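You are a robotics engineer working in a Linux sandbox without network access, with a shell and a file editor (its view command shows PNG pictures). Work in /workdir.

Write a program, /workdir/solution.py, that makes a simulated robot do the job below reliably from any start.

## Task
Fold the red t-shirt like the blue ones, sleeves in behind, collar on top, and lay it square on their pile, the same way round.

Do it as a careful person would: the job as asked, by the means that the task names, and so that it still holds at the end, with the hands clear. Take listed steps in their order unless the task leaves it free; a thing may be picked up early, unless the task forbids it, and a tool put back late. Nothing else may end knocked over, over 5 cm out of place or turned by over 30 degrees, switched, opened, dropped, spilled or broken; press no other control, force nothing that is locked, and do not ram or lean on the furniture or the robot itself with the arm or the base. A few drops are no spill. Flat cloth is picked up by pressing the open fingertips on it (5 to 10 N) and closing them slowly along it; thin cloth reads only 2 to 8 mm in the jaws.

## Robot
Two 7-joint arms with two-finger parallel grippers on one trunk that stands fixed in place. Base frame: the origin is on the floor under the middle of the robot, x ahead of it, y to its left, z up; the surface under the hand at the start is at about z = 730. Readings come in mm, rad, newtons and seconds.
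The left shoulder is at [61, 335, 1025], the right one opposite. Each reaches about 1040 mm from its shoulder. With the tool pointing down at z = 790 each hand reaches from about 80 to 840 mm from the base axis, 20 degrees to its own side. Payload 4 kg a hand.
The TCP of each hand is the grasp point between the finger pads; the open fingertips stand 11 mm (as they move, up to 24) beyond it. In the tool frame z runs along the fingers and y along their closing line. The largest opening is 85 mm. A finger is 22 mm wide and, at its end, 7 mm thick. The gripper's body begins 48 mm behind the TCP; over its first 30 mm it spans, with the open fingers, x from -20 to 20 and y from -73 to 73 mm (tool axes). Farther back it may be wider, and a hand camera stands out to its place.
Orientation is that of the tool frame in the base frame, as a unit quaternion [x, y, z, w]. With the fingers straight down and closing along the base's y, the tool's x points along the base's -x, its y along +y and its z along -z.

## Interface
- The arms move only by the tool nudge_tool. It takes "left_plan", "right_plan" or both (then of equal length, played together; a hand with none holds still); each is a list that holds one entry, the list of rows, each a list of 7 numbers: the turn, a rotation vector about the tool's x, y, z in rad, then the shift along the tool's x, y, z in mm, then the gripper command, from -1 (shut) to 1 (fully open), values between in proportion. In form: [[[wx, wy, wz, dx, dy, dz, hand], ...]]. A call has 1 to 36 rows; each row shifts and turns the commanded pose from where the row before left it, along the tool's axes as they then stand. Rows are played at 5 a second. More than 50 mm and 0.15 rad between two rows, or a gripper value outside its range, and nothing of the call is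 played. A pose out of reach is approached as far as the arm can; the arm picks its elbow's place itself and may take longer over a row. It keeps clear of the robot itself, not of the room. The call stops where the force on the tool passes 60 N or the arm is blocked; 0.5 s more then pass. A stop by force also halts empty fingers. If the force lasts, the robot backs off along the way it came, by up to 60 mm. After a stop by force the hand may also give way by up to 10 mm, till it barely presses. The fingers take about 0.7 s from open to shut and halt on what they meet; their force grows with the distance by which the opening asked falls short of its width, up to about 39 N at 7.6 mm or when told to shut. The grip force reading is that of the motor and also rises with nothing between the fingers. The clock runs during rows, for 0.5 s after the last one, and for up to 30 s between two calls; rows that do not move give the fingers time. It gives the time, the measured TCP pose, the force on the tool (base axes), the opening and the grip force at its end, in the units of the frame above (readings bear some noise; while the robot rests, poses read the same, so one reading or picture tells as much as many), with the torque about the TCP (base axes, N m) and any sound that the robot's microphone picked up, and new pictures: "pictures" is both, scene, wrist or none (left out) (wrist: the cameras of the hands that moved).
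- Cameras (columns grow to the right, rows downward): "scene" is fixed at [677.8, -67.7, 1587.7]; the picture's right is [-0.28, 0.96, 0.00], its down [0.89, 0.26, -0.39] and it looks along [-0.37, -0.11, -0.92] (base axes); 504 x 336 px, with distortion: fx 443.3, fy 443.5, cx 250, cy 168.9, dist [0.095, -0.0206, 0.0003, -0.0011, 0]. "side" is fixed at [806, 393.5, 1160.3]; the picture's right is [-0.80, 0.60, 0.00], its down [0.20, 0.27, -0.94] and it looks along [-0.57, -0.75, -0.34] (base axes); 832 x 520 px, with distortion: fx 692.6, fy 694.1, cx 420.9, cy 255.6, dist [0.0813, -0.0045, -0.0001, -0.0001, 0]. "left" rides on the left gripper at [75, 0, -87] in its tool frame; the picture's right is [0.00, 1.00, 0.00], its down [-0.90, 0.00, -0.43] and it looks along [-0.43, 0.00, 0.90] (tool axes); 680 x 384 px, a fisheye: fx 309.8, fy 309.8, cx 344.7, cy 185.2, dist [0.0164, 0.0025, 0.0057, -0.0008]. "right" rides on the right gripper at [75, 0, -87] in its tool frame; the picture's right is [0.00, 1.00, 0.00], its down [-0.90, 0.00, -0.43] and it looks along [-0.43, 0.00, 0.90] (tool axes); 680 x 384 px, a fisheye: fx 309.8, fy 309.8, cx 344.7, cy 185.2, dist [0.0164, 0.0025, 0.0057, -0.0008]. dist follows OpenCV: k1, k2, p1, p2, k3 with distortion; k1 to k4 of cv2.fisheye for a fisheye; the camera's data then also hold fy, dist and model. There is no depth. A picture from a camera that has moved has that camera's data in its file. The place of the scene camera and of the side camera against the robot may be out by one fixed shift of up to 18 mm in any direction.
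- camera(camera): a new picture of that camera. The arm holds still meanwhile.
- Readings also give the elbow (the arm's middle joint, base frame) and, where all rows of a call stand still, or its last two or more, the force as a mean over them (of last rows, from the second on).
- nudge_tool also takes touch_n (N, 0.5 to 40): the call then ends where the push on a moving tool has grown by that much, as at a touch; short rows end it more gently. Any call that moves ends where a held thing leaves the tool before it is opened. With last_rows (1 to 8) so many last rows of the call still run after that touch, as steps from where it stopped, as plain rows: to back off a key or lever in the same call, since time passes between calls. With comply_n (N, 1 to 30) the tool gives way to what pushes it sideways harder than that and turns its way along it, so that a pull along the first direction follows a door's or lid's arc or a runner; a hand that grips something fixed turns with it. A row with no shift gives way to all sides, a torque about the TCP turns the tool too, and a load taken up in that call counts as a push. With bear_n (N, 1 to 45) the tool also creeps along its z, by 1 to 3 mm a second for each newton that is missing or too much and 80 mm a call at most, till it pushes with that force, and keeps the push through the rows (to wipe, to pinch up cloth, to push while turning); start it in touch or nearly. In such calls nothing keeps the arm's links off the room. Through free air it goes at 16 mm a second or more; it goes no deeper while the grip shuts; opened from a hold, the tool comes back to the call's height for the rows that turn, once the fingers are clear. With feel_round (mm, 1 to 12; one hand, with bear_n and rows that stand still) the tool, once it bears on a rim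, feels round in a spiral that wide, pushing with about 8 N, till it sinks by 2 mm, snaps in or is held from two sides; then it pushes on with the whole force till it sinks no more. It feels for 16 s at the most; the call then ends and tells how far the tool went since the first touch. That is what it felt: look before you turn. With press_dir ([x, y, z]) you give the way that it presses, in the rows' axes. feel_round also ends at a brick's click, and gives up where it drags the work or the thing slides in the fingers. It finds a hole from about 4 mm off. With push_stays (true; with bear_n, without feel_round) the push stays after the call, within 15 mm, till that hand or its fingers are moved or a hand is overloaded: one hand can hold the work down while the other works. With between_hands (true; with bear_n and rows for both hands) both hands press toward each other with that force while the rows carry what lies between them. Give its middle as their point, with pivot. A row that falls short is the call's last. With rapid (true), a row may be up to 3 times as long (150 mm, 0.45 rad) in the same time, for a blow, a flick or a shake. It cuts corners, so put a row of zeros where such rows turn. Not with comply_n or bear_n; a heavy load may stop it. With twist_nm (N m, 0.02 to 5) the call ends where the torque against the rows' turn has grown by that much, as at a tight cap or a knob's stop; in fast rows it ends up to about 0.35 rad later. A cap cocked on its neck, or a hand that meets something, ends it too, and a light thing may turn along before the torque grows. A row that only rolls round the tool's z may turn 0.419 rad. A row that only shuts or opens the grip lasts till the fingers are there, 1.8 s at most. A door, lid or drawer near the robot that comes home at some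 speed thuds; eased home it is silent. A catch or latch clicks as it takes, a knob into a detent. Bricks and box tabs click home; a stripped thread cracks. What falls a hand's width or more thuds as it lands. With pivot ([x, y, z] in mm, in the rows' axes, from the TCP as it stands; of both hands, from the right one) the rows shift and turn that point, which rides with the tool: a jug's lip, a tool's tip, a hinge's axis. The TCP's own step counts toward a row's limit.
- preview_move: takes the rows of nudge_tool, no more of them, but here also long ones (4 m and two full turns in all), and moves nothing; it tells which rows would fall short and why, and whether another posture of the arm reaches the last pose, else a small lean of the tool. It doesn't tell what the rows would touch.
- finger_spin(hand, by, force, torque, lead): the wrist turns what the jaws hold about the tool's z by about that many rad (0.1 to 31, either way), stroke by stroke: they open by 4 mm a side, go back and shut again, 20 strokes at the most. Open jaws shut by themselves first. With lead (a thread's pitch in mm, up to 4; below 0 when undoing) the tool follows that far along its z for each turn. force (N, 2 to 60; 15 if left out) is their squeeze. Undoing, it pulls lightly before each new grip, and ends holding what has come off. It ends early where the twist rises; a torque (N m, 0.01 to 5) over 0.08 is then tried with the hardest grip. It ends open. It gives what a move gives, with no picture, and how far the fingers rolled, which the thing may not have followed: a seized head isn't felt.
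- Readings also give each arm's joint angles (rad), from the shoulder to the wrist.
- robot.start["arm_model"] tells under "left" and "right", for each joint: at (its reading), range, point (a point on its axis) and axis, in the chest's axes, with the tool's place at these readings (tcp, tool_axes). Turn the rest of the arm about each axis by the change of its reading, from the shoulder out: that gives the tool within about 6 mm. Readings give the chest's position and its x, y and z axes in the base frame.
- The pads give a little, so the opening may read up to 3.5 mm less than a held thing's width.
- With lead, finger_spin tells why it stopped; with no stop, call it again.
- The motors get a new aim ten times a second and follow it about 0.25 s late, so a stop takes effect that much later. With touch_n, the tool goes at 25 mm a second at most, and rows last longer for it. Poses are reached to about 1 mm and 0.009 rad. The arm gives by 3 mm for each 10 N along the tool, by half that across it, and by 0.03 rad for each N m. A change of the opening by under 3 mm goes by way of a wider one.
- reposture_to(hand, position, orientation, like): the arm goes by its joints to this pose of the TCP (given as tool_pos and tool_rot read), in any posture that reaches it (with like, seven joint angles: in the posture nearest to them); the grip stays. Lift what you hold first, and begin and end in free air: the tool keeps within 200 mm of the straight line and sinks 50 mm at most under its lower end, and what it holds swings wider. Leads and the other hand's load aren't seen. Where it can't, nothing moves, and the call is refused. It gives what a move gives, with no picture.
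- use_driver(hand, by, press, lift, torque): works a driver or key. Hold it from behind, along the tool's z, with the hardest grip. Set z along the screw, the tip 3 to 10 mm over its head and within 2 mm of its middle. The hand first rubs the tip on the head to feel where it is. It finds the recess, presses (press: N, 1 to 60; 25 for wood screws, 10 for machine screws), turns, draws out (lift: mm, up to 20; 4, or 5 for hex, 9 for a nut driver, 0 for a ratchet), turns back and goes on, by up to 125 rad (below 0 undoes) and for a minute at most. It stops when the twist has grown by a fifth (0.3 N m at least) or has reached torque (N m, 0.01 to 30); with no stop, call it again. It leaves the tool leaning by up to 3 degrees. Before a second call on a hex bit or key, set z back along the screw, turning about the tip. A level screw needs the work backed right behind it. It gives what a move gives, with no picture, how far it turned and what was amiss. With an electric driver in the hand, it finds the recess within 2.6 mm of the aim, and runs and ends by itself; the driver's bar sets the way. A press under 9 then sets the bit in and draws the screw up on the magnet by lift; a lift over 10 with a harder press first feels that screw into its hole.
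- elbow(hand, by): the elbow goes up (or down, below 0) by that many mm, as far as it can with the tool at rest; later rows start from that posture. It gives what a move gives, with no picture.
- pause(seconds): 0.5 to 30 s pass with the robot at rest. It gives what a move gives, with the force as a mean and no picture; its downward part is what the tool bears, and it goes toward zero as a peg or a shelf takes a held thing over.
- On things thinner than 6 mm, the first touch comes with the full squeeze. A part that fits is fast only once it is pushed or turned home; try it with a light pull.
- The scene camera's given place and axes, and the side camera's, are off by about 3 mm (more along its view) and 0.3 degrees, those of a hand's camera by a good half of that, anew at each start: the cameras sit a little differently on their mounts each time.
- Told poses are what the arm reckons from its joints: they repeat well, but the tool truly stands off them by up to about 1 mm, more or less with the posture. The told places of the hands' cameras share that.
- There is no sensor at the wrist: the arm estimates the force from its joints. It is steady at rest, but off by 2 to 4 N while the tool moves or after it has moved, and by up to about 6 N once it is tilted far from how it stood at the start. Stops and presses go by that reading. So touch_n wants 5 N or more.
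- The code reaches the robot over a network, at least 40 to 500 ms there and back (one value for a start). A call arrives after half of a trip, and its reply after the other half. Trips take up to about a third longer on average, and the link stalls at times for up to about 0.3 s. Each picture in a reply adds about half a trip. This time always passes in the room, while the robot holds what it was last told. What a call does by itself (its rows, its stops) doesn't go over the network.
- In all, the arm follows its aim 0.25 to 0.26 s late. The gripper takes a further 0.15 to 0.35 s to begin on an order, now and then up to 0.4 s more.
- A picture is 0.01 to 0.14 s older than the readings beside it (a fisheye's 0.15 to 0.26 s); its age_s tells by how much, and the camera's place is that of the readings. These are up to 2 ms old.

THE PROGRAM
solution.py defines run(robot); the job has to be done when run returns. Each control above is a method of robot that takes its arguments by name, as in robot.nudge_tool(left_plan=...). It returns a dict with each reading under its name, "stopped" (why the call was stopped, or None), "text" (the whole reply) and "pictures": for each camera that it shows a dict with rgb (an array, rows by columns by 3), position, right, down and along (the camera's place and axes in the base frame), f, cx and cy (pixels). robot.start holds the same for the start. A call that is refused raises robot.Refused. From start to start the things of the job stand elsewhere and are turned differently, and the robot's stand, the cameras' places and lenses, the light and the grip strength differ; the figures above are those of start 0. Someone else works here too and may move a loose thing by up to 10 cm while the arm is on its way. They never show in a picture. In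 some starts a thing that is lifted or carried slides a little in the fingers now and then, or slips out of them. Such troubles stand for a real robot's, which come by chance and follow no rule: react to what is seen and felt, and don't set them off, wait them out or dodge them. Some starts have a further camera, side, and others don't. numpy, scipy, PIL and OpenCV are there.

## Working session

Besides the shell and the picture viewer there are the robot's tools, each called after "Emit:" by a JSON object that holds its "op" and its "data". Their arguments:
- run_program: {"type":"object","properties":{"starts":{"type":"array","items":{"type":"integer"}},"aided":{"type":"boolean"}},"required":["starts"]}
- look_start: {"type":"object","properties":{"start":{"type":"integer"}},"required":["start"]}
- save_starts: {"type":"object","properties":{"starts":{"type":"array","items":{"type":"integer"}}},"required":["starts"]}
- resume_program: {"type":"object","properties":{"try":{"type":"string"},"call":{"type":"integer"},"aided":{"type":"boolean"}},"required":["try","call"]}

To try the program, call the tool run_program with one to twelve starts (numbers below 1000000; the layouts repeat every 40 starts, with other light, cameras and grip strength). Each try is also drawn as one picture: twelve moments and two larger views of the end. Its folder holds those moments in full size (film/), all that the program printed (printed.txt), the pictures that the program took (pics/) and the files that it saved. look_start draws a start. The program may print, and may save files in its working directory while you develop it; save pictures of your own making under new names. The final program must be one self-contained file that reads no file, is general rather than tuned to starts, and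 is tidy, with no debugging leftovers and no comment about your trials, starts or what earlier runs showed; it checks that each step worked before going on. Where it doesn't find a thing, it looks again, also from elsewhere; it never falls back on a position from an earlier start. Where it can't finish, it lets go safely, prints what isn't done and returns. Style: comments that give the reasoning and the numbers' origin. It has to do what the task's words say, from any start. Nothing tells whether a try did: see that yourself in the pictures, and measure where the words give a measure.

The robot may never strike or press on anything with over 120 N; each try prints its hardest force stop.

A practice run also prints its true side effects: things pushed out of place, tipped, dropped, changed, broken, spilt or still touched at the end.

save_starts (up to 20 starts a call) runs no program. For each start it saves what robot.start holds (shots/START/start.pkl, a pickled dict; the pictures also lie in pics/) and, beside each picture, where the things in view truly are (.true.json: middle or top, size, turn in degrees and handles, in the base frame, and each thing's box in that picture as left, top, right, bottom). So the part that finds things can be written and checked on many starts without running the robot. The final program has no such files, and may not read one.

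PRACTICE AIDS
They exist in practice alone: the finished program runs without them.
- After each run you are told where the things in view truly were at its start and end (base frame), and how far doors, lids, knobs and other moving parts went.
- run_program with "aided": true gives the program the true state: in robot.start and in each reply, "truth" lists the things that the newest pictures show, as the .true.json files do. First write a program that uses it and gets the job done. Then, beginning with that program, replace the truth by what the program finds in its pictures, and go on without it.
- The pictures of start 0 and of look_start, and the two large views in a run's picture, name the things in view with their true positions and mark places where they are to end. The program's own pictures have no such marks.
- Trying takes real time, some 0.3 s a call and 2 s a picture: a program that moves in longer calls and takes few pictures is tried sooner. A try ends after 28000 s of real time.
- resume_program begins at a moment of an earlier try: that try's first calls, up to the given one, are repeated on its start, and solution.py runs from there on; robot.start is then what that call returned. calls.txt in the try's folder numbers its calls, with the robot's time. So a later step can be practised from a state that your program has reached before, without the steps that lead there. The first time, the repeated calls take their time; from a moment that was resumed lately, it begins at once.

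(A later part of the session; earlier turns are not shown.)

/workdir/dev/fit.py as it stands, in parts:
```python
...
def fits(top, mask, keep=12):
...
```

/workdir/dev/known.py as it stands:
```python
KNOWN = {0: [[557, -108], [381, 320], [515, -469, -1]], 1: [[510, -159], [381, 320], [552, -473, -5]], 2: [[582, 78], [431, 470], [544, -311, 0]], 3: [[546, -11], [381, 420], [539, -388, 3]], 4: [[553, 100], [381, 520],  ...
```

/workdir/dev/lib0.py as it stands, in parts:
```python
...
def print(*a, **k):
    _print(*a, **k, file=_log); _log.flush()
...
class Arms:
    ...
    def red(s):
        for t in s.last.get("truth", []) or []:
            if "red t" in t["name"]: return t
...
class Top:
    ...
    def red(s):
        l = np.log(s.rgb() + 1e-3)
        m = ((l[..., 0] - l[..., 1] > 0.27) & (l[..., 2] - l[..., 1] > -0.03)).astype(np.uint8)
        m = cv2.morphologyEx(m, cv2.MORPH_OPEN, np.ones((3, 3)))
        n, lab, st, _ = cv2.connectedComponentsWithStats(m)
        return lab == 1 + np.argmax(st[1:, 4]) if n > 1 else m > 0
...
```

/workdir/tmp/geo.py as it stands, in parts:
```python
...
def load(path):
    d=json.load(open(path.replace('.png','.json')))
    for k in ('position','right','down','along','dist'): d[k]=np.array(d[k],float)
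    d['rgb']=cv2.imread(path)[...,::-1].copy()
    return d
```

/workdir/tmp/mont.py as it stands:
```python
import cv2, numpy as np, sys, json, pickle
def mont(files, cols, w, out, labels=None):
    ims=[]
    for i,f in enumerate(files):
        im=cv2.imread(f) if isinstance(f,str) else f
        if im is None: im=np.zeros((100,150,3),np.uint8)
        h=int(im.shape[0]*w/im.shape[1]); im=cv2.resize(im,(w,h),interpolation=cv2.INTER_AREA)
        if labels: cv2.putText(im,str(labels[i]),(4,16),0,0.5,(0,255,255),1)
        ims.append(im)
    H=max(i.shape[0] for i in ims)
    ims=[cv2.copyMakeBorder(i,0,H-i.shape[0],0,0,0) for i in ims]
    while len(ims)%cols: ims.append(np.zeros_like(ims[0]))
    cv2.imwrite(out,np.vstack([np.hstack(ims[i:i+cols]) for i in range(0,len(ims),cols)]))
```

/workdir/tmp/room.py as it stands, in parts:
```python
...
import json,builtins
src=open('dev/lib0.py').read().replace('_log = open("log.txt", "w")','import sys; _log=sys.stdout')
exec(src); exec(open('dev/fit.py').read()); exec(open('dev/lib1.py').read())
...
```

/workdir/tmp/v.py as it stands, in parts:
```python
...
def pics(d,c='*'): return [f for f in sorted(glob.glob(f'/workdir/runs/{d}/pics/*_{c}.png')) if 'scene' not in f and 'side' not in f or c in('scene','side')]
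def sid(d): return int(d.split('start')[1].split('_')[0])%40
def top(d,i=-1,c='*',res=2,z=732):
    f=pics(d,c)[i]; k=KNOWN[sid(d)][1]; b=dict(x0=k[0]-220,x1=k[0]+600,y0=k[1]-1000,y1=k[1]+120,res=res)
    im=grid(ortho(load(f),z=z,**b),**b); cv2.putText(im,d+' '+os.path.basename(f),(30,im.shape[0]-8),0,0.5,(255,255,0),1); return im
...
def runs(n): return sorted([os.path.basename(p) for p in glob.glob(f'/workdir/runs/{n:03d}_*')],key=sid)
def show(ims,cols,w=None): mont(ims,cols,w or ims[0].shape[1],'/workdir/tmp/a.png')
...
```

View /workdir/tmp/a.png

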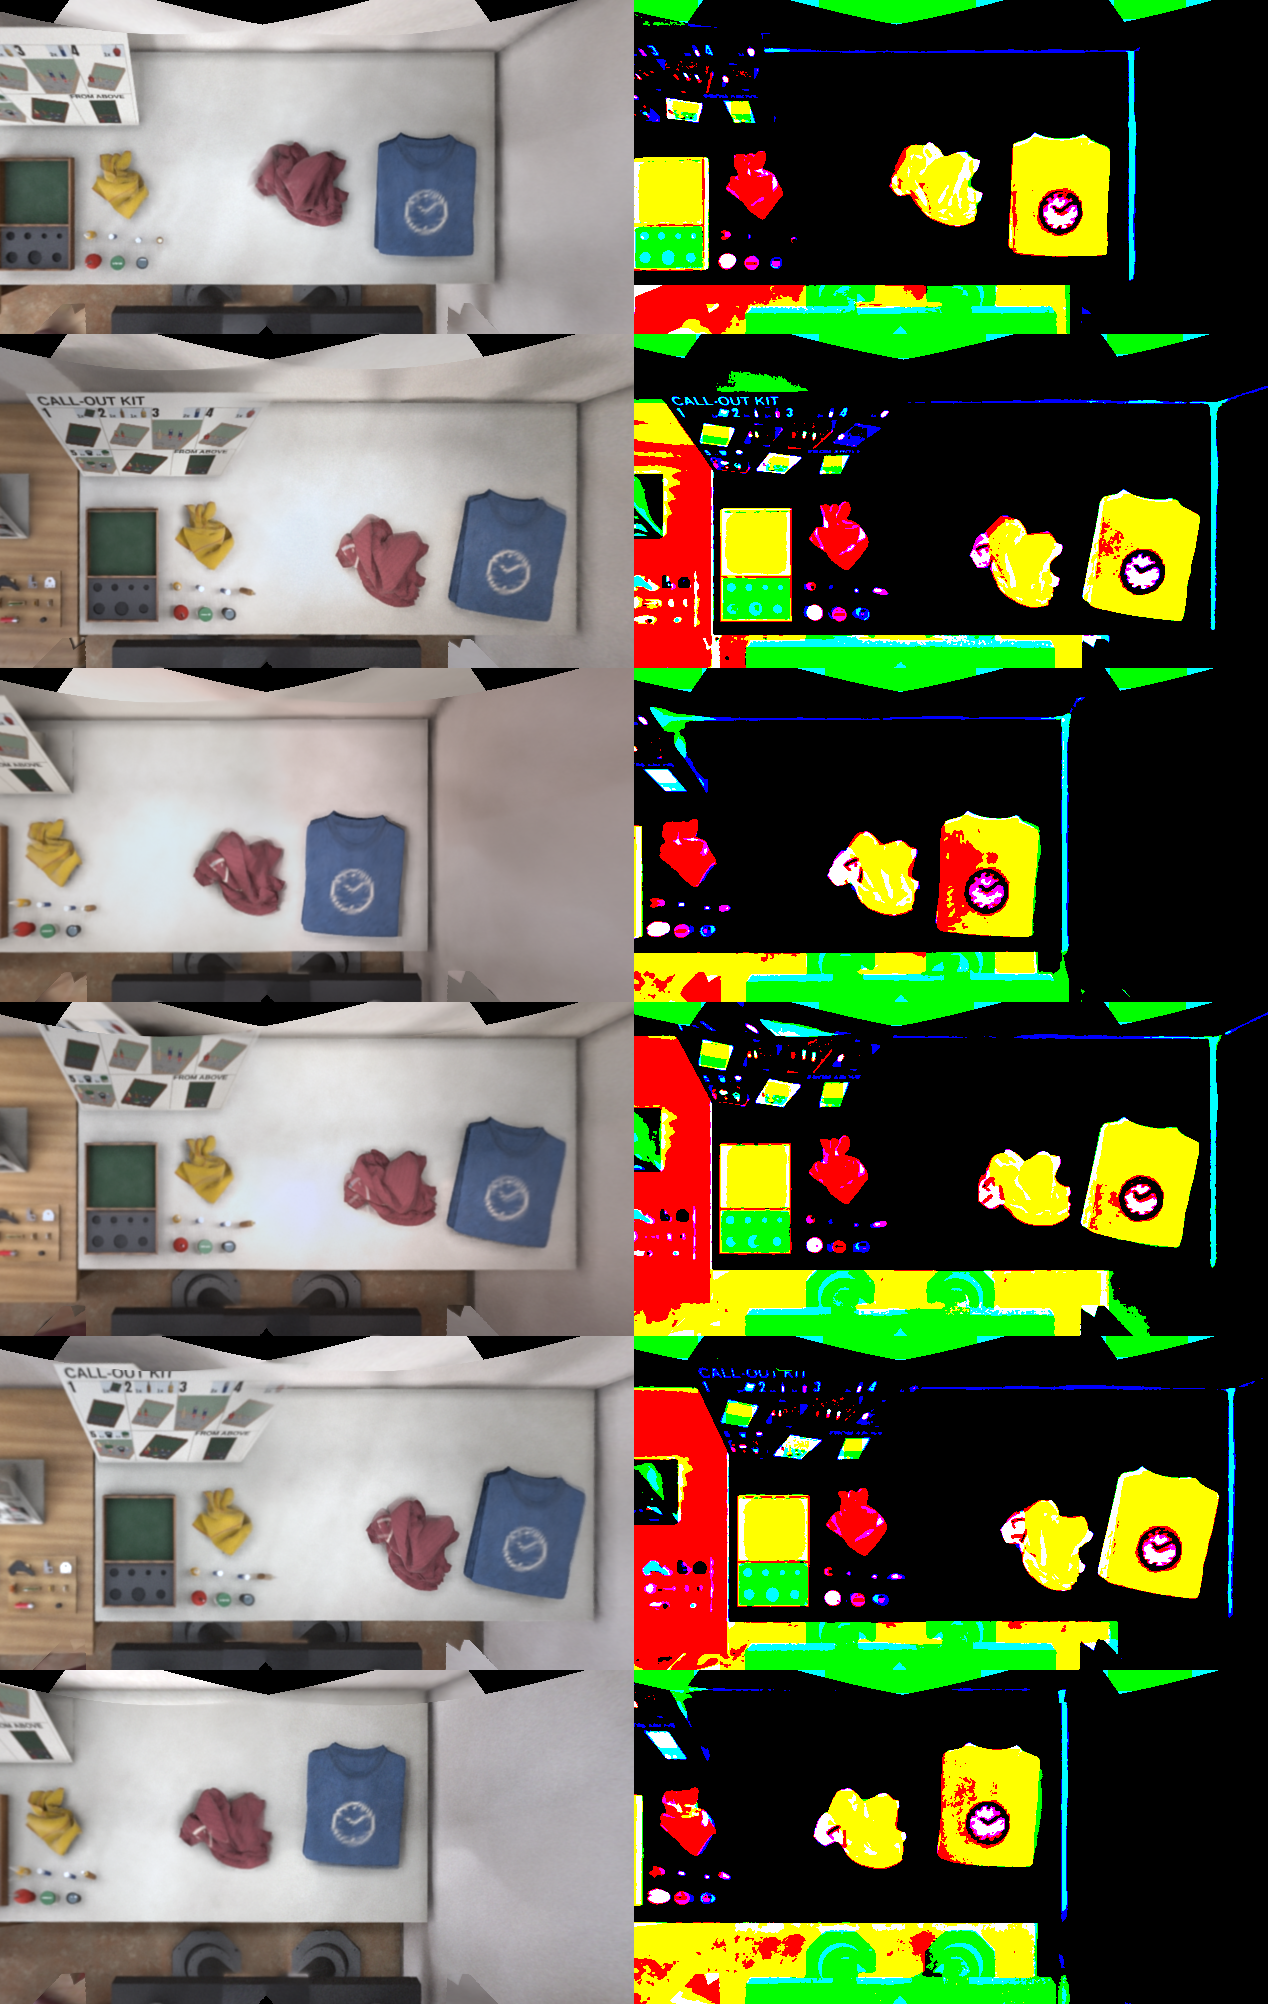

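```bash
mkdir -p /workdir/src; cd /workdir; cat > src/a_head.py <<'E'
"""Fold the red t-shirt like the blue ones and lay it on their pile.

Cloth never quite does as told, so the program is a loop: look at the bench, see how far the
shirt has come, and take the one step that fits.

    crumpled          -> open it out: hang it by its corners till one side lies flat
    one side flat     -> back up: turn it over;  print up: fold it lengthwise, sleeves behind
    a neat strip      -> fold it across and lay it on the pile
    a neat packet     -> draw it square onto the pile, or finish

Places and directions on the bench are complex numbers, x + iy of the base frame. Heights count
from the bench top. Lengths are in mm and angles in degrees.
"""
from collections import namedtuple

import cv2
import numpy as np
from scipy.spatial import cKDTree
from scipy.spatial.transform import Rotation
import time  #DEV
_log = open("log.txt", "w"); _t0 = time.time()  #DEV
def note(*a): print(*[np.round(v, 1) if isinstance(v, (float, complex, np.ndarray, np.floating)) else v for v in a], file=_log, flush=True)  #DEV


class Setback(Exception):
    """A step did not work. The hands let go, and the loop looks again."""


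def toward(degrees):
    return np.exp(1j * np.radians(degrees))


def angle(z):
    return np.degrees(np.angle(z))


def unit(z):
    return z / (np.abs(z) + 1e-9)


def xy(z):
    return np.stack([np.real(z), np.imag(z)], -1)


def nearest_turn(degrees, to):
    return to + (degrees - to + 180) % 360 - 180

E
cat > src/b_arms.py <<'E'

# ---------------------------------------------------------------------------------------------
# The arms
# ---------------------------------------------------------------------------------------------
HANDS = ("left", "right")
BENCH_Z = 730.0
SHOULDER = {"left": 61 + 335j, "right": 61 - 335j}
SHOULDER_HEIGHT = 1025 - BENCH_Z
UPPER_ARM, FOREARM, WRIST_TO_TIP = 421.0, 314.0, 332.0      # from the robot's arm model
TIP = 22.0                                                  # nearly shut fingertips beyond the TCP
CAMERA = np.array([75.0, 0.0, -87.0 - TIP])                 # from the fingertips, in tool axes
OPEN, PINCH = 85.0, 35.0                                    # a 35 mm pinch raises a ridge that holds

# A pose is an array of five: the fingertips' place and height, the way the camera stands out
# from the hand (the fingers close across that), the way and angle by which the fingers lean out
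# of the vertical, and the opening.
AT, HEIGHT, ROLL, LEAN, GAP = range(5)


def pose(at, height, roll, lean=0j, gap=0.0):
    return np.array([at, height, roll, lean, gap], complex)


def outward(hand, at):
    return unit(at - SHOULDER[hand])


def plain(hand, at, height, gap=0.0):
    """The arm's easiest pose at a place: the camera on the side away from the shoulder."""
    return pose(at, height, angle(outward(hand, at)), gap=gap)


def tool_frame(p):
    """The TCP's position and the tool's axes at a pose."""
    tilt = Rotation.from_rotvec([p[LEAN].imag, -p[LEAN].real, 0], degrees=True)
    axes = (tilt * Rotation.from_euler("z", p[ROLL].real, degrees=True)).as_matrix() @ np.diag([1.0, -1, -1])
    return np.array([p[AT].real, p[AT].imag, BENCH_Z + p[HEIGHT].real]) - TIP * axes[:, 2], axes


def arm_shape(hand, at, height, lean):
    """Elbow and wrist (from the shoulder) and the fingers' direction, with the elbow straight up."""
    tilt = np.radians(np.abs(lean))
    fingers = np.concatenate([xy(np.sin(tilt) * unit(lean)), -np.cos(tilt)[..., None]], -1)
    wrist = np.append(xy(at - SHOULDER[hand]), height - SHOULDER_HEIGHT) - WRIST_TO_TIP * fingers
    far = np.linalg.norm(wrist, axis=-1, keepdims=True)
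    along = wrist / far
    up = [0, 0, 1] - along * along[..., 2:]
    part = (far ** 2 + UPPER_ARM ** 2 - FOREARM ** 2) / (2 * far)
    rise = np.sqrt(np.maximum(UPPER_ARM ** 2 - part ** 2, 0))
    return part * along + rise * up / np.linalg.norm(up, axis=-1, keepdims=True), wrist, fingers


def in_reach(hand, at, height, lean):
    """Keeps 20 mm short of the stretched arm, and some degrees short of the elbow's and wrist's stops."""
    elbow, wrist, fingers = arm_shape(hand, at, height, np.asarray(lean))
    far = np.linalg.norm(wrist, axis=-1)
    bend = np.sum((wrist - elbow) * fingers, axis=-1) / FOREARM
    return (far > 270) & (far < UPPER_ARM + FOREARM - 20) & (bend > np.cos(np.radians(105)))


def lean_needed(hand, at, height, sideways=0.0):
    """The least outward lean with which the hand gets to a place; infinite if none will do."""
    leans = np.arange(-30.0, 125.0, 2.0)
    fine = in_reach(hand, at, height, (leans + 1j * sideways) * outward(hand, at))
    return leans[fine][0] if fine.any() else np.inf


def eye(hand, at, distance):
    """A pose whose camera looks at a place from as steeply above as the arm can manage."""
    out = outward(hand, at)
    for lean in range(13, 80, 3):
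        # The place is put 12 degrees above the picture's middle: the fingers hide the lower part.
        sight = tool_frame(pose(0, 0, 0, (lean - 13) * out))[1][:, 2]
        tips = -distance * sight - tool_frame(pose(0, 0, angle(out), lean * out))[1] @ CAMERA
        p = pose(at + complex(*tips[:2]), tips[2], angle(out), lean * out, OPEN)
        if in_reach(hand, p[AT], tips[2], p[LEAN]):
            break
    return p


class Arms:
    """Moves the hands through poses, and raises Setback if they don't get there."""

    def __init__(self, robot):
        self.robot, self.reading = robot, robot.start
        self.gap = {h: OPEN if self.opening(h) > 20 else 0.0 for h in HANDS}

    def opening(self, hand):
        return self.reading[hand + "_opening"]

    def holds(self, hand):
        """Cloth reads 2 to 8 mm in the jaws, and empty jaws read 0."""
        return self.gap[hand] == 0 and self.opening(hand) > 0.8

    def frame(self, hand):
        return (np.array(self.reading[hand + "_tool_pos"], float),
                Rotation.from_quat(self.reading[hand + "_tool_rot"]).as_matrix())

    def pose(self, hand, up=0.0, gap=None):
        """The hand's present pose, or that pose raised or with another opening."""
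        tcp, axes = self.frame(hand)
        tips = tcp + TIP * axes[:, 2]
        at = complex(*tips[:2])
        lean = np.degrees(np.arccos(np.clip(-axes[2, 2], -1, 1))) * unit(complex(*axes[:2, 2]))
        side = tool_frame(pose(0, 0, 0, lean))[1].T @ axes[:, 0]
        roll = nearest_turn(-angle(complex(*side[:2])), angle(outward(hand, at)))
        return pose(at, tips[2] - BENCH_Z + up, roll, lean, self.gap[hand] if gap is None else gap)

    def call(self, control, **arguments):
        try:
            self.reading = getattr(self.robot, control)(**arguments)
        except self.robot.Refused as why:
            raise Setback(f"{control} was refused: {why}")
        self.info(control)  #DEV
        if self.reading["stopped"]:
            raise Setback(f"a move was stopped: {self.reading['stopped']}")
    def info(self, tag):  #DEV
        r = self.reading; self.n = getattr(self, "n", 0) + 1  #DEV
        note(f"  #{self.n} {tag[:5]} t={r['time']} real={time.time()-_t0:.0f}", *[f"{h[0].upper()}({p[AT].real:.0f},{p[AT].imag:.0f},{p[HEIGHT].real:.0f}) r{p[ROLL].real:.0f} l{abs(p[LEAN]):.0f} o{r[h+'_opening']} F{np.linalg.norm(r[h+'_ft_force']):.0f} sw{self.swing(h):.0f}" for h in HANDS for p in [self.pose(h)]])  #DEV
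        for l in r["text"].split("\n"):  #DEV
            if not l.split(":")[0].strip().endswith(("time", "_pos", "_rot", "_force", "_torque", "_opening", " angles", "_elbow", "tool's z of", "chest position", "mean force", "chest axes", "taken")): note("     >", l[:240])  #DEV
        for t in r.get("truth") or []:  #DEV
            if "red t" in t["name"] and r.get("pictures"): note("     truth", np.array(t["own_corners"] + [t["neck"]], int).tolist(), t["lies_open"], t["top_z"])  #DEV

    def move(self, *legs, step=45.0, settle=0, **options):
        """Go through legs, each a pose by hand, in rows of `step` mm, then stand for `settle` rows."""
        hands = [h for h in HANDS if any(h in leg for leg in legs)]
        path = [np.array([self.pose(h) for h in hands])]
        for leg in legs:
            goal = np.array([leg.get(h, p) for h, p in zip(hands, path[-1])])
            change = np.abs(goal - path[-1])
            rows = max(1, np.hypot(change[:, AT], change[:, HEIGHT]).max() / leg.get("step", step),
                       change[:, ROLL].max() / 7)
            path += list(np.linspace(path[-1], goal, int(np.ceil(rows)) + 1)[1:])
        path = np.array(path)
        for i, hand in enumerate(hands):
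            self.lean_to_reach(hand, path[:, i])
        # A row may shift 50 mm and turn 8.6 degrees; longer ones are split.
        fine = []
        for a, b in zip(path, path[1:]):
            change = np.abs(b - a)
            rows = max(1, np.hypot(change[:, AT], change[:, HEIGHT]).max() / 46,
                       np.hypot(change[:, ROLL] + change[:, LEAN] * np.abs(a[:, LEAN]) / 200, change[:, LEAN]).max() / 8.2)
            fine += list(np.linspace(a, b, int(np.ceil(rows)) + 1)[1:])
        self.play(hands, fine + fine[-1:] * settle, **options)

    @staticmethod
    def lean_to_reach(hand, track):
        """Lean a track's poses outward where the arm needs it, beginning early: 4 degrees a row."""
        out = outward(hand, track[:, AT])
        lean = track[:, LEAN] / out
        need = np.array([lean_needed(hand, p[AT], p[HEIGHT].real, own.imag) for p, own in zip(track, lean)])
        need[0] = min(need[0], lean[0].real)
        if np.isinf(need).any():
            raise Setback(f"the {hand} hand cannot reach that far")
        row = np.arange(len(need))
        need = np.max(need - 4 * np.abs(row[:, None] - row), axis=1)
        track[1:, LEAN] += (np.maximum(need - lean.real, 0) * out)[1:]

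    def play(self, hands, path, pictures=None, **options):
        """Play one pose by hand and row, 36 rows a call."""
        for first in range(0, len(path), 36):
            part, plans = np.array(path[first:first + 36]), {}
            for i, hand in enumerate(hands):
                (tcp, axes), rows = self.frame(hand), []
                for p in part[:, i]:
                    to, to_axes = tool_frame(p)
                    turn = Rotation.from_matrix(axes.T @ to_axes).as_rotvec()
                    turn *= min(1, 0.149 / (np.linalg.norm(turn) + 1e-9))
                    grip = np.clip(2 * p[GAP].real / OPEN - 1, -1, 1)
                    rows.append([float(v) for v in (*turn, *axes.T @ (to - tcp), grip)])
                    tcp, axes = to, axes @ Rotation.from_rotvec(turn).as_matrix()
                plans[hand + "_plan"] = [rows]
                self.gap[hand] = part[-1, i, GAP].real
            if pictures and first + 36 >= len(path):
                plans["pictures"] = pictures
            self.call("nudge_tool", **plans, **options)
            # A row that falls short ends the call without a stop, so compare the poses.
            for hand, p in zip(hands, part[-1]):
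                if "bear_n" not in options and np.linalg.norm(self.frame(hand)[0] - tool_frame(p)[0]) > 12:
                    raise Setback(f"the {hand} hand did not get to its place")

    def swing(self, hand):
        """By how many mm the elbow stands off its place straight up."""
        p = self.pose(hand)
        upright = arm_shape(hand, p[AT], p[HEIGHT].real, np.asarray(p[LEAN]))[0]
        shoulder = np.append(xy(SHOULDER[hand]), BENCH_Z + SHOULDER_HEIGHT)
        return np.linalg.norm(self.reading[hand + "_elbow"] - shoulder - upright)

    def stand_upright(self, hand, p):
        """Go to a pose by the joints, elbow straight up: so it is clear of the wall and the other arm."""
        elbow, wrist, fingers = arm_shape(hand, p[AT], p[HEIGHT].real, np.asarray(p[LEAN]))
        upper, fore = elbow / UPPER_ARM, (wrist - elbow) / FOREARM
        base = np.arctan2(wrist[1], wrist[0]) * (-1 if hand == "left" else 1)
        bends = np.arccos(np.clip([upper[2], upper @ fore, fore @ fingers], -1, 1))
        tcp, axes = tool_frame(p)
        self.call("reposture_to", hand=hand, position=tcp.tolist(),
                  orientation=Rotation.from_matrix(axes).as_quat().tolist(),
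                  like=[float(v) for v in (base, bends[0], 0, bends[1], 0, bends[2], 0)])

    def look(self, poses):
        """Pictures from the hands' cameras at these poses, taken at rest."""
        self.move(poses, settle=2, pictures="wrist")
        return [self.reading["pictures"][h] for h in poses]

    def pinch(self, spots, others=None):
        """Pinch up the cloth at a pose by hand: press the open fingertips on it and shut them slowly."""
        hands = [h for h in HANDS if h in spots]

        def over(height):
            return {h: p + pose(0, height, 0, gap=PINCH) for h, p in spots.items()}
        self.move({**(others or {}), **over(130)}, over(12), settle=1)
        path = []
        for row, gap in enumerate([PINCH] * 3 + list(np.linspace(PINCH, 0, 7)[1:]) + [0, 0]):
            # Rows that only shut the grip would hurry it; a wiggle of under a millimetre keeps them slow.
            wiggle = 0.7 * (-1) ** row * (row > 2)
            path.append([p + pose(wiggle * toward(p[ROLL].real), 0, 0) for p in (self.pose(h, gap=gap) for h in hands)])
        self.play(hands, path, bear_n=8)
        self.check_hold(*hands)

    def check_hold(self, *hands):
        for hand in hands:
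            if not self.holds(hand):
                raise Setback(f"the {hand} hand holds no cloth")

    def release(self, *hands):
        """Open no wider than the pinch, lest the fingers push the cloth, and rise clear of it."""
        self.move({h: self.pose(h, gap=PINCH - 3) for h in hands}, {h: self.pose(h, 130, PINCH - 3) for h in hands})

E
cat > src/c_see.py <<'E'

# ---------------------------------------------------------------------------------------------
# Seeing
# ---------------------------------------------------------------------------------------------
CELL = 2.0          # mm a pixel of the view from above: about what a hand camera resolves from 550 mm

# The right half of the open gripper in its own camera's picture: columns from the middle, rows.
OWN_FINGER = np.array([(103, 226), (130, 226), (172, 280), (195, 297), (243, 293), (258, 315), (292, 384),
                       (0, 384), (0, 364), (64, 364), (100, 380), (124, 342), (96, 272)])


def disc(radius):
    size = 2 * int(radius / CELL) + 1
    return cv2.getStructuringElement(cv2.MORPH_ELLIPSE, (size, size))


def seen_from(picture, places, heights):
    """A fisheye picture's colours at these places, as parts of the bench's white, and their weights."""
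    colour = np.log(cv2.GaussianBlur(picture["rgb"].astype(np.float32), (0, 0), 0.6) + 4)
    white = (colour[..., 1] > np.percentile(colour[..., 1], 80)) & (np.abs(colour[..., 0] - colour[..., 1]) < 0.25)
    colour = np.exp(colour - np.median(colour[white], axis=0)).astype(np.float32)

    ray = np.dstack([places.real, places.imag, BENCH_Z + heights]) - picture["position"]
    across = ray @ picture["right"] + 1j * (ray @ picture["down"])
    off_axis = np.arctan2(np.abs(across), ray @ picture["along"])
    pixel = unit(across) * off_axis * np.polyval([*picture["dist"][::-1], 1], off_axis ** 2)
    pixel[off_axis > 1.1] = -9
    column = (picture["cx"] + picture["f"] * pixel.real).astype(np.float32)
    row = (picture["cy"] + picture["fy"] * pixel.imag).astype(np.float32)

    free = np.ones(colour.shape[:2], np.uint8)
    for side in (1, -1):
        cv2.fillPoly(free, [np.int32(OWN_FINGER * [side, 1] + [picture["cx"], 0])], 0)
    free = cv2.distanceTransform(np.pad(free, 1), cv2.DIST_L2, 3)[1:-1, 1:-1]
    # Steep and near views count most: there a fold's height shifts it least.
    far = np.linalg.norm(ray, axis=-1)
    weight = np.clip(cv2.remap(free, column, row, cv2.INTER_LINEAR) / 12 - 0.15, 0, 1) ** 2
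    return cv2.remap(colour, column, row, cv2.INTER_LINEAR), weight * (ray[..., 2] / far) ** 16 * (400 / far) ** 4


def largest_patch(mask):
    """A mask's largest piece, with its holes (the print) filled."""
    mask = cv2.morphologyEx(mask.astype(np.uint8), cv2.MORPH_OPEN, disc(2))
    mask = cv2.morphologyEx(mask, cv2.MORPH_CLOSE, disc(4))
    outlines = cv2.findContours(mask, cv2.RETR_EXTERNAL, cv2.CHAIN_APPROX_NONE)[0]
    patch = np.zeros_like(mask)
    if outlines:
        cv2.drawContours(patch, [max(outlines, key=cv2.contourArea)], 0, 1, cv2.FILLED)
    return patch > 0


class Box(namedtuple("Box", "middle way length width")):
    """A rectangle on the bench; `way` points along its length, to the collar where it has one."""

    @classmethod
    def around(cls, points):
        middle, (a, b), turn = cv2.minAreaRect(xy(points).astype(np.float32))
        return cls(complex(*middle), toward(turn if a > b else turn + 90), max(a, b), min(a, b))

    def local(self, at):
        return (at - self.middle) / self.way

    def outside(self, at):
        """How far places lie outside the rectangle; below 0 within it."""
        own = self.local(at)
        return np.maximum(np.abs(own.real) - self.length / 2, np.abs(own.imag) - self.width / 2)

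    def corners(self):
        return self.middle + self.way * np.array([a * self.length + b * self.width
                                                  for a in (0.5, -0.5) for b in (0.5j, -0.5j)])


class View:
    """The bench between two corners as from straight above, pieced together from pictures."""

    def __init__(self, pictures, low, high, surface=lambda at: np.zeros(at.shape)):
        self.places = np.arange(high.real, low.real, -CELL)[:, None] + 1j * np.arange(high.imag, low.imag, -CELL)
        heights = surface(self.places) + 3
        colours, weights = map(np.array, zip(*(seen_from(p, self.places, heights) for p in pictures)))
        self.seen = weights.sum(0) > 0
        colour = (colours * weights[..., None]).sum(0) / (weights.sum(0)[..., None] + 1e-30)
        colour[~self.seen] = 1
        self.colour = colour  #DEV
        self.bright = colour[..., 1].astype(np.float32)
        # Log ratios to green don't change in a shadow. The red cloth reads about 0.55 and 0.15,
        # the blue -0.25 and 0.3; the bounds lie halfway to the bench's white.
        reddish, bluish = np.log(colour[..., 0] / colour[..., 1]), np.log(colour[..., 2] / colour[..., 1])
        self.tint = np.hypot(reddish, bluish)
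        self.red = largest_patch((reddish > 0.27) & (bluish > -0.03))
        self.blue = largest_patch((reddish < -0.05) & (bluish - reddish > 0.27))

    def dark_lines(self):
        """How much darker than their surroundings narrow things are, from 0 to 1."""
        return 1 - self.bright / cv2.morphologyEx(self.bright, cv2.MORPH_CLOSE, np.ones((21, 21)))

    def rim(self):
        """The red cloth's outline, and its outward normals."""
        outline = max(cv2.findContours(self.red.astype(np.uint8), cv2.RETR_EXTERNAL, cv2.CHAIN_APPROX_NONE)[0], key=len)
        points = self.places[outline[:, 0, 1], outline[:, 0, 0]]
        points = sum(np.roll(points, k) for k in range(-2, 3)) / 5
        if np.sum((points.conjugate() * np.roll(points, -1)).imag) < 0:
            points = points[::-1]
        return points, -1j * unit(np.roll(points, -5) - np.roll(points, 5))

    def print_on(self, cloth, near=None):
        """The middle of the shirts' round white print on this cloth, and what part of its ring shows."""
        inner = cv2.erode(cloth.astype(np.uint8), disc(6)) > 0
        if not inner.any():
            return 0j, 0.0
        pale = inner & (self.bright > 1.25 * np.median(self.bright[inner])) & (self.tint < 0.6 * np.median(self.tint[inner]))
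        ring = np.abs(np.hypot(*np.mgrid[-32:33, -32:33]) * CELL - PRINT_RADIUS) < 4
        shows = cv2.filter2D(cv2.dilate(pale.astype(np.float32), disc(2)), -1, ring / ring.sum(), borderType=cv2.BORDER_CONSTANT)
        if near is not None:
            shows *= np.abs(self.places - near) < 35
        best = shows > 0.9 * shows.max()
        return (self.places[best].mean(), shows.max()) if best.any() else (0j, 0.0)
    def keep(self, name, marks=(), dots=()):  #DEV
        im = np.clip(self.colour[..., ::-1] * 220, 0, 255).astype(np.uint8); hi = self.places[0, 0]  #DEV
        px = lambda z: (int((hi.imag - z.imag) / CELL), int((hi.real - z.real) / CELL))  #DEV
        for z in dots: cv2.circle(im, px(z), 1, (0, 255, 255), -1)  #DEV
        for z in marks: cv2.circle(im, px(z), 5, (0, 255, 0), 2)  #DEV
        View.count = getattr(View, "count", 0) + 1  #DEV
        cv2.imwrite(f"top_{View.count:02d}{name}_{int(hi.real)}_{int(hi.imag)}.png", im)  #DEV


class Bench:
    """The room there is to work in: the bench's edge, two walls, the pile, and others' things."""

    def __init__(self, arms):
        self.arms = arms
        for hand in HANDS:
            arms.stand_upright(hand, eye(hand, 400 + 1j * SHOULDER[hand].imag, 590))
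        # Rows of pictures across all that the arms can reach; more rows if the first don't show both piles.
        pictures = []
        for row, x in enumerate((400, 790, 600, 250)):
            pictures += arms.look({h: eye(h, x + 1j * SHOULDER[h].imag, 590) for h in HANDS})
            view = View(pictures, 100 - 1150j, 1120 + 800j)
            if row > 0 and min(view.red.sum(), view.blue.sum()) * CELL ** 2 > 150 ** 2:
                break
        else:
            raise Setback("the red shirt and the pile of blue ones were not both found")
        self.pile = Box.around(view.places[view.blue])
        self.pile_top = self.height_of_pile(pictures)
        self.find_edges(view)
        # Until a closer look, all is taken as free between the pile and a good shirt's length from it.
        self.left = self.pile.corners().imag.max() + 620
        self.survey(anew=True)
        view.keep("wide", [self.near + 1j * self.right, self.back + 1j * self.left, *self.pile.corners()])  #DEV

    def height_of_pile(self, pictures):
        """The height at which the pictures agree best on the print and the seams of the pile's top."""
        steps = np.arange(-0.4, 0.4, 0.01)
        places = self.pile.middle + self.pile.way * (self.pile.length * steps[:, None] + 1j * self.pile.width * steps)

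        def agreement(height):
            colours, weights = zip(*(seen_from(p, places, np.full(places.shape, height)) for p in pictures))
            detail = [(c[..., 0] - cv2.blur(c[..., 0], (9, 9))) * (w > 1e-4) for c, w in zip(colours, weights)]
            return np.sum(sum(detail) ** 2) - sum(np.sum(d ** 2) for d in detail)
        return float(max(range(10, 110, 4), key=agreement))

    def find_edges(self, view):
        """The bench stands square to the robot. Floor shows before it, and a dark seam at each wall."""
        x, y = view.places[:, 0].real, view.places[0].imag
        pile = self.pile.corners()
        beside_pile = (y > pile.imag.min()) & (y < pile.imag.max() + 500)
        white = ((view.tint < 0.15) & (view.bright > 0.5))[:, beside_pile].mean(axis=1)
        self.near = x[(white < 0.2) & (x < self.pile.middle.real)].max(initial=x.min())
        dark = view.dark_lines()
        self.back = x[np.argmax(np.median(dark[:, beside_pile], axis=1) * (x > pile.real.max()))]
        on_bench = (x > self.near) & (x < self.back)
        self.right = y[np.argmax(np.percentile(dark[on_bench], 30, axis=0) * (y < self.pile.middle.imag))]

    def surface(self, at, margin=0.0):
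        """The height of what lies under the red shirt at these places."""
        return np.where(self.pile.outside(at) < margin, self.pile_top, 0.0)

    def view(self, pictures):
        return View(pictures, complex(self.near - 60, self.right), complex(self.back, self.left + 160), self.surface)

    def survey(self, anew=False):
        """Look at the whole place of work, and note where the pile and others' things are by now."""
        edge = self.pile.corners().imag.max()
        pictures = []
        for x in (self.near + 170, self.near + 510):
            eyes = {"left": eye("left", complex(x, edge + 440), 520), "right": eye("right", complex(x, edge - 10), 520)}
            pictures += self.arms.look(eyes)
            for hand in HANDS:
                if self.arms.swing(hand) > 50:
                    self.arms.stand_upright(hand, eyes[hand])
        view = self.view(pictures)
        self.find_pile(view, anew)
        self.find_things(view)
        return view

    def find_pile(self, view, anew=False):
        """Measure the pile again, unless too much of it is covered."""
        if view.blue.any():
            box = Box.around(view.places[view.blue])
            middle, shows = view.print_on(view.blue)
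            whole = abs(box.length - self.pile.length) < 20 and abs(box.width - self.pile.width) < 20
            if anew or (whole and shows > 0.6):
                # The print lies below the middle of a folded shirt, away from the collar.
                self.pile = box._replace(way=-box.way * np.sign(box.local(middle).real))
            note("pile", box.middle, angle(self.pile.way), box.length, box.width, "print", middle, shows, "top", self.pile_top)  #DEV

    def find_things(self, view):
        """Whatever is tinted or dark on the bench, and is no shirt, must not be brushed."""
        at = view.places
        shirts = cv2.dilate(view.red.astype(np.uint8), disc(50)) > 0
        things = ((view.tint > 0.17) | (view.dark_lines() > 0.25)) & ~shirts & (at.imag > self.pile.corners().imag.max() + 60)
        things &= (at.real > self.near + 20) & (at.real < self.back - 40)
        things = cv2.morphologyEx(things.astype(np.uint8), cv2.MORPH_OPEN, disc(2)) > 0
        # What the red shirt's margin now hides is kept from the look before.
        earlier = getattr(self, "things", np.zeros(0, complex))
        if shirts.any() and earlier.size:
            earlier = earlier[cKDTree(xy(at[shirts][::7])).query(xy(earlier))[0] < 8]
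        self.things = np.append(at[things], earlier)
        self.left = self.things.imag.min(initial=self.pile.corners().imag.max() + 700)
        note("bench near", self.near, "back", self.back, "right", self.right, "left", self.left)  #DEV

E
cat > src/d_shirt.py <<'E'

# ---------------------------------------------------------------------------------------------
# The shirt
# ---------------------------------------------------------------------------------------------
# Half of its outline, measured on the shirt lying flat, in its own frame: the real part runs up
# to the top of the shoulders, the imaginary part out from the middle line. Each name is that of
# the edge which begins at the point.
OUTLINE = [("hem", -655 + 0j), ("side", -655 + 240j), ("armpit", -258 + 240j), ("cuff", -270 + 289j),
           ("sleeve", -145 + 363j), ("shoulder", -52 + 207j), ("neck", 78j), (None, -20 + 0j)]
LENGTH = 655.0
PRINT, PRINT_RADIUS = -235.0, 56.0      # the round print, which only the front has


def outline_samples():
    """Points 8 mm apart round the whole outline, their outward normals, and their edges' names."""
    points, normals, names = [], [], []
    for (name, a), (_, b) in zip(OUTLINE, OUTLINE[1:]):
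        count = round(abs(b - a) / 8)
        points += [a + (b - a) * (k + 0.5) / count for k in range(count)]
        normals += [1j * unit(b - a)] * count
        names += [name] * count
    return np.append(points, np.conj(points)), np.append(normals, np.conj(normals)), np.array(names * 2)


POINTS, NORMALS, EDGES = outline_samples()


class Match(namedtuple("Match", "origin way found")):
    """The flat shirt's outline laid over a view; `found` tells which of its points the cloth's rim meets."""

    def at(self, own, side=1):
        """The place of a point of the shirt, on its side to the left (1) or right (-1) of `way`."""
        return self.origin + self.way * (own if side > 0 else np.conj(own))

    def shows(self, side, *edges, near=None):
        """The part of these edges, or of the outline within 110 mm of a point, that lies flat."""
        own = POINTS if side > 0 else POINTS.conj()
        chosen = np.isin(EDGES, edges) if near is None else np.abs(own - near) < 110
        return self.found[chosen & (own.imag > 0)].mean()


def match_outline(view):
    """The flat outline's best fit to the cloth's rim, of which any part may be crumpled or hidden."""
    rim, normals = view.rim()
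    # Each pair of a rim point and an outline point votes for a turn and a place of the shirt's middle.
    way = normals[::4, None] / NORMALS
    middle = rim[::4, None] - way * (POINTS + LENGTH / 2)
    votes = np.stack([angle(way) / 6, middle.real / 24, middle.imag / 24], -1).reshape(-1, 3).round()
    guesses, counts = np.unique(votes, axis=0, return_counts=True)
    tree = cKDTree(np.c_[xy(rim), 25 * xy(normals)])
    matches = []
    for turn, x, y in guesses[np.argsort(-counts)[:60]]:
        way = toward(6 * turn)
        origin = 24 * complex(x, y) + way * LENGTH / 2
        # Draw the outline onto the rim by least squares, heeding ever nearer points only.
        for within in (40, 30, 22, 16, 16, 13, 13):
            points, facing = origin + way * POINTS, way * NORMALS
            distance, nearest = tree.query(np.c_[xy(points), 25 * xy(facing)])
            found = distance < within
            if found.sum() < 8:
                break
            points, facing = points[found], facing[found]
            centre = points.mean()
            effect = np.c_[xy(facing), ((points - centre).conj() * facing).imag / 200]
            error = ((rim[nearest[found]] - points) * facing.conj()).real
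            dx, dy, arc = np.linalg.solve(effect.T @ effect + 0.3 * np.eye(3), effect.T @ error)
            turn = np.exp(1j * arc / 200)
            origin, way = centre + (origin - centre) * turn + complex(dx, dy), way * turn
        matches.append(Match(origin, way, found))
    return max(matches, key=lambda match: match.found.sum())


def tips_of(view):
    """Places to pinch just inside the rim's tips, the sharpest first."""
    rim, _ = view.rim()
    cloth = view.places[view.red]
    tree = cKDTree(xy(cloth))
    cover = tree.query_ball_point(xy(rim), 40, return_length=True)
    tips = []
    for point in rim[np.argsort(cover)]:
        if all(abs(point - other) > 70 for other in tips):
            tips.append(point)
    return [inside(cloth, tip) for tip in tips[:5]]


def inside(cloth, tip):
    """A place so far within a tip of the cloth that both open fingers come down on it."""
    return tip + 24 * unit(cloth[np.abs(cloth - tip) < 60].mean() - tip)

E
cat > tmp/see.py <<'E'
exec(open('/workdir/tmp/v.py').read())
import json,os
os.chdir('/workdir/tmp')
src=''.join(open(f'/workdir/src/{n}.py').read() for n in ('a_head','b_arms','c_see','d_shirt')).replace('_log = open("log.txt", "w")','import sys; _log=sys.stdout')
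exec(src)
def img(v,marks=(),dots=()):
    im = np.clip(v.colour[..., ::-1] * 220, 0, 255).astype(np.uint8).copy(); hi = v.places[0, 0]
    px = lambda z: (int((hi.imag - z.imag) / CELL), int((hi.real - z.real) / CELL))
    for z in dots: cv2.circle(im, px(z), 1, (0, 255, 255), -1)
    for i,z in enumerate(marks): cv2.circle(im, px(z), 5, (0, 255, 0) if i==0 else (255,255,0), 2 if i==0 else 1)
    return im
E
cat > tmp/a.py <<'E'
exec(open('tmp/see.py').read())
import time
ims=[]
for d in runs(12):
    P=[load(f) for f in pics(d)[-4:]]; K=KNOWN[sid(d)]
    t0=time.time()
    v=View(P,100-1150j,1120+800j)
    B=Bench.__new__(Bench); B.pile=Box.around(v.places[v.blue]); B.pile_top=B.height_of_pile(P); B.find_edges(v)
    B.left=B.pile.corners().imag.max()+620
    w=B.view(P); B.find_pile(w,True); B.find_things(w)
    T=json.load(open(f'/workdir/runs/{d}/truth.json')); h0=[complex(*t['own_corners'][0][:2]) for t in T if 'red t' in t['name']]
    tips=tips_of(w)
    print(d,'near',B.near-K[1][0]+135,'back',B.back-B.near,'right',B.right-K[1][1],'left',B.left-K[1][1],'pile',np.round(B.pile.middle-complex(*K[2][:2])),round(angle(B.pile.way)-K[2][2],1),'tips',[round(abs(t-h0[0])) for t in tips] if h0 else None, round(time.time()-t0,1))
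    ims.append(cv2.resize(img(w,tips,B.things[::5]),(590,380)))
show(ims,3)
E
python3 tmp/a.py
```

```text
pile (516.5-468.9j) -2.4 360.9 281.8 print (463-469.3j) 1.0 top 30.0
bench near 244.0 back 946.0 right -688.0 left 316.4
012_start0 near -2.0 back 702.0 right -1008.0 left -3.6180276089109498 pile (2+0j) -1.4 tips [19, 94, 226, 245, 71] 1.5
pile (553.1-470.3j) -6.1 359.8 280.0 print (501.3-468.2j) 1.0 top 30.0
bench near 244.0 back 950.0 right -686.0 left 311.5
012_start1 near -2.0 back 706.0 right -1006.0 left -8.466589634672744 pile (1+3j) -1.1 tips [21, 97, 203, 245, 71] 1.4
pile (543.6-307.9j) -0.4 359.8 274.3 print (489.8-308.7j) 1.0 top 34.0
bench near 294.0 back 996.0 right -534.0 left 460.3
012_start2 near -2.0 back 702.0 right -1004.0 left -9.685100314551505 pile (-0+3j) -0.4 tips [21, 95, 243, 202, 72] 1.4
pile (544.5-258.7j) -2.5 362.0 277.0 print (490.2-258.8j) 1.0 top 30.0
bench near 248.0 back 948.0 right -480.0 left 516.4
012_start4 near 2.0 back 700.0 right -1000.0 left -3.637698476992682 pile (3+7j) -0.5 tips [24, 100, 251, 207, 71] 1.3
pile (443.1-704.3j) -10.4 357.9 270.1 print (388.7-695.7j) 1.0 top 42.0
bench near 102.0 back 896.0 right -934.0 left -478.3
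012_start6 near -94.0 back 794.0 right -1004.0 left -548.3052610727043 pile (2+8j) -1.4 tips [21, 97, 230, 73, 203] 1.4
pile (604.8-298.2j) -3.4 359.3 276.2 print (552.2-296.8j) 1.0 top 34.0
bench near 298.0 back 1000.0 right -534.0 left 462.4
012_start8 near 2.0 back 702.0 right -1004.0 left -7.566468829048631 pile (3+5j) -0.4 tips [24, 97, 247, 207, 75] 1.4
pile (481-510.5j) -6.2 360.4 280.4 print (426.9-509.1j) 1.0 top 30.0
bench near 196.0 back 894.0 right -734.0 left 258.8
012_start10 near 0.0 back 698.0 right -1004.0 left -11.195147930123994 pile 5j -1.2 tips [22, 261, 93, 232, 202] 1.3
pile (484.8-261.9j) -3.8 359.3 274.5 print (430.3-259.9j) 1.0 top 34.0
bench near 246.0 back 950.0 right -486.0 left 512.9
012_start12 near 0.0 back 704.0 right -1006.0 left -7.137062818670984 pile (6+2j) -0.8 tips [22, 98, 244, 202, 72] 1.3
pile (560.3-705.2j) -11.3 351.4 276.5 print (508.8-699j) 1.0 top 30.0
bench near 228.0 back 996.0 right -934.0 left -474.9
012_start14 near -68.0 back 768.0 right -1004.0 left -544.9494785158752 pile (-1+5j) -1.3 tips [95, 19, 230, 203, 70] 1.4
pile (534-569j) -0.0 352.0 238.0 print (470.2-567.3j) 0.9 top 86.0
bench near 194.0 back 946.0 right -782.0 left -388.0
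012_start17 near -52.0 back 752.0 right -1002.0 left -608.0 pile (3+25j) -1.0 tips [19, 96, 246, 202, 74] 1.3
pile (512-758.3j) -11.9 357.0 282.3 print (460.2-751.4j) 1.0 top 30.0
bench near 102.0 back 946.0 right -986.0 left -523.3
012_start19 near -144.0 back 844.0 right -1006.0 left -543.3370372951506 pile (42+32j) -8.9 tips [17, 94, 227, 201, 70] 1.4
pile (692-265j) -3.4 353.3 276.8 print (642-262.8j) 1.0 top 30.0
bench near 342.0 back 1042.0 right -486.0 left 512.2
012_start34 near -4.0 back 700.0 right -1006.0 left -7.771712073706226 pile (-5+2j) -0.4 tips [22, 94, 245, 72, 201] 1.4
```

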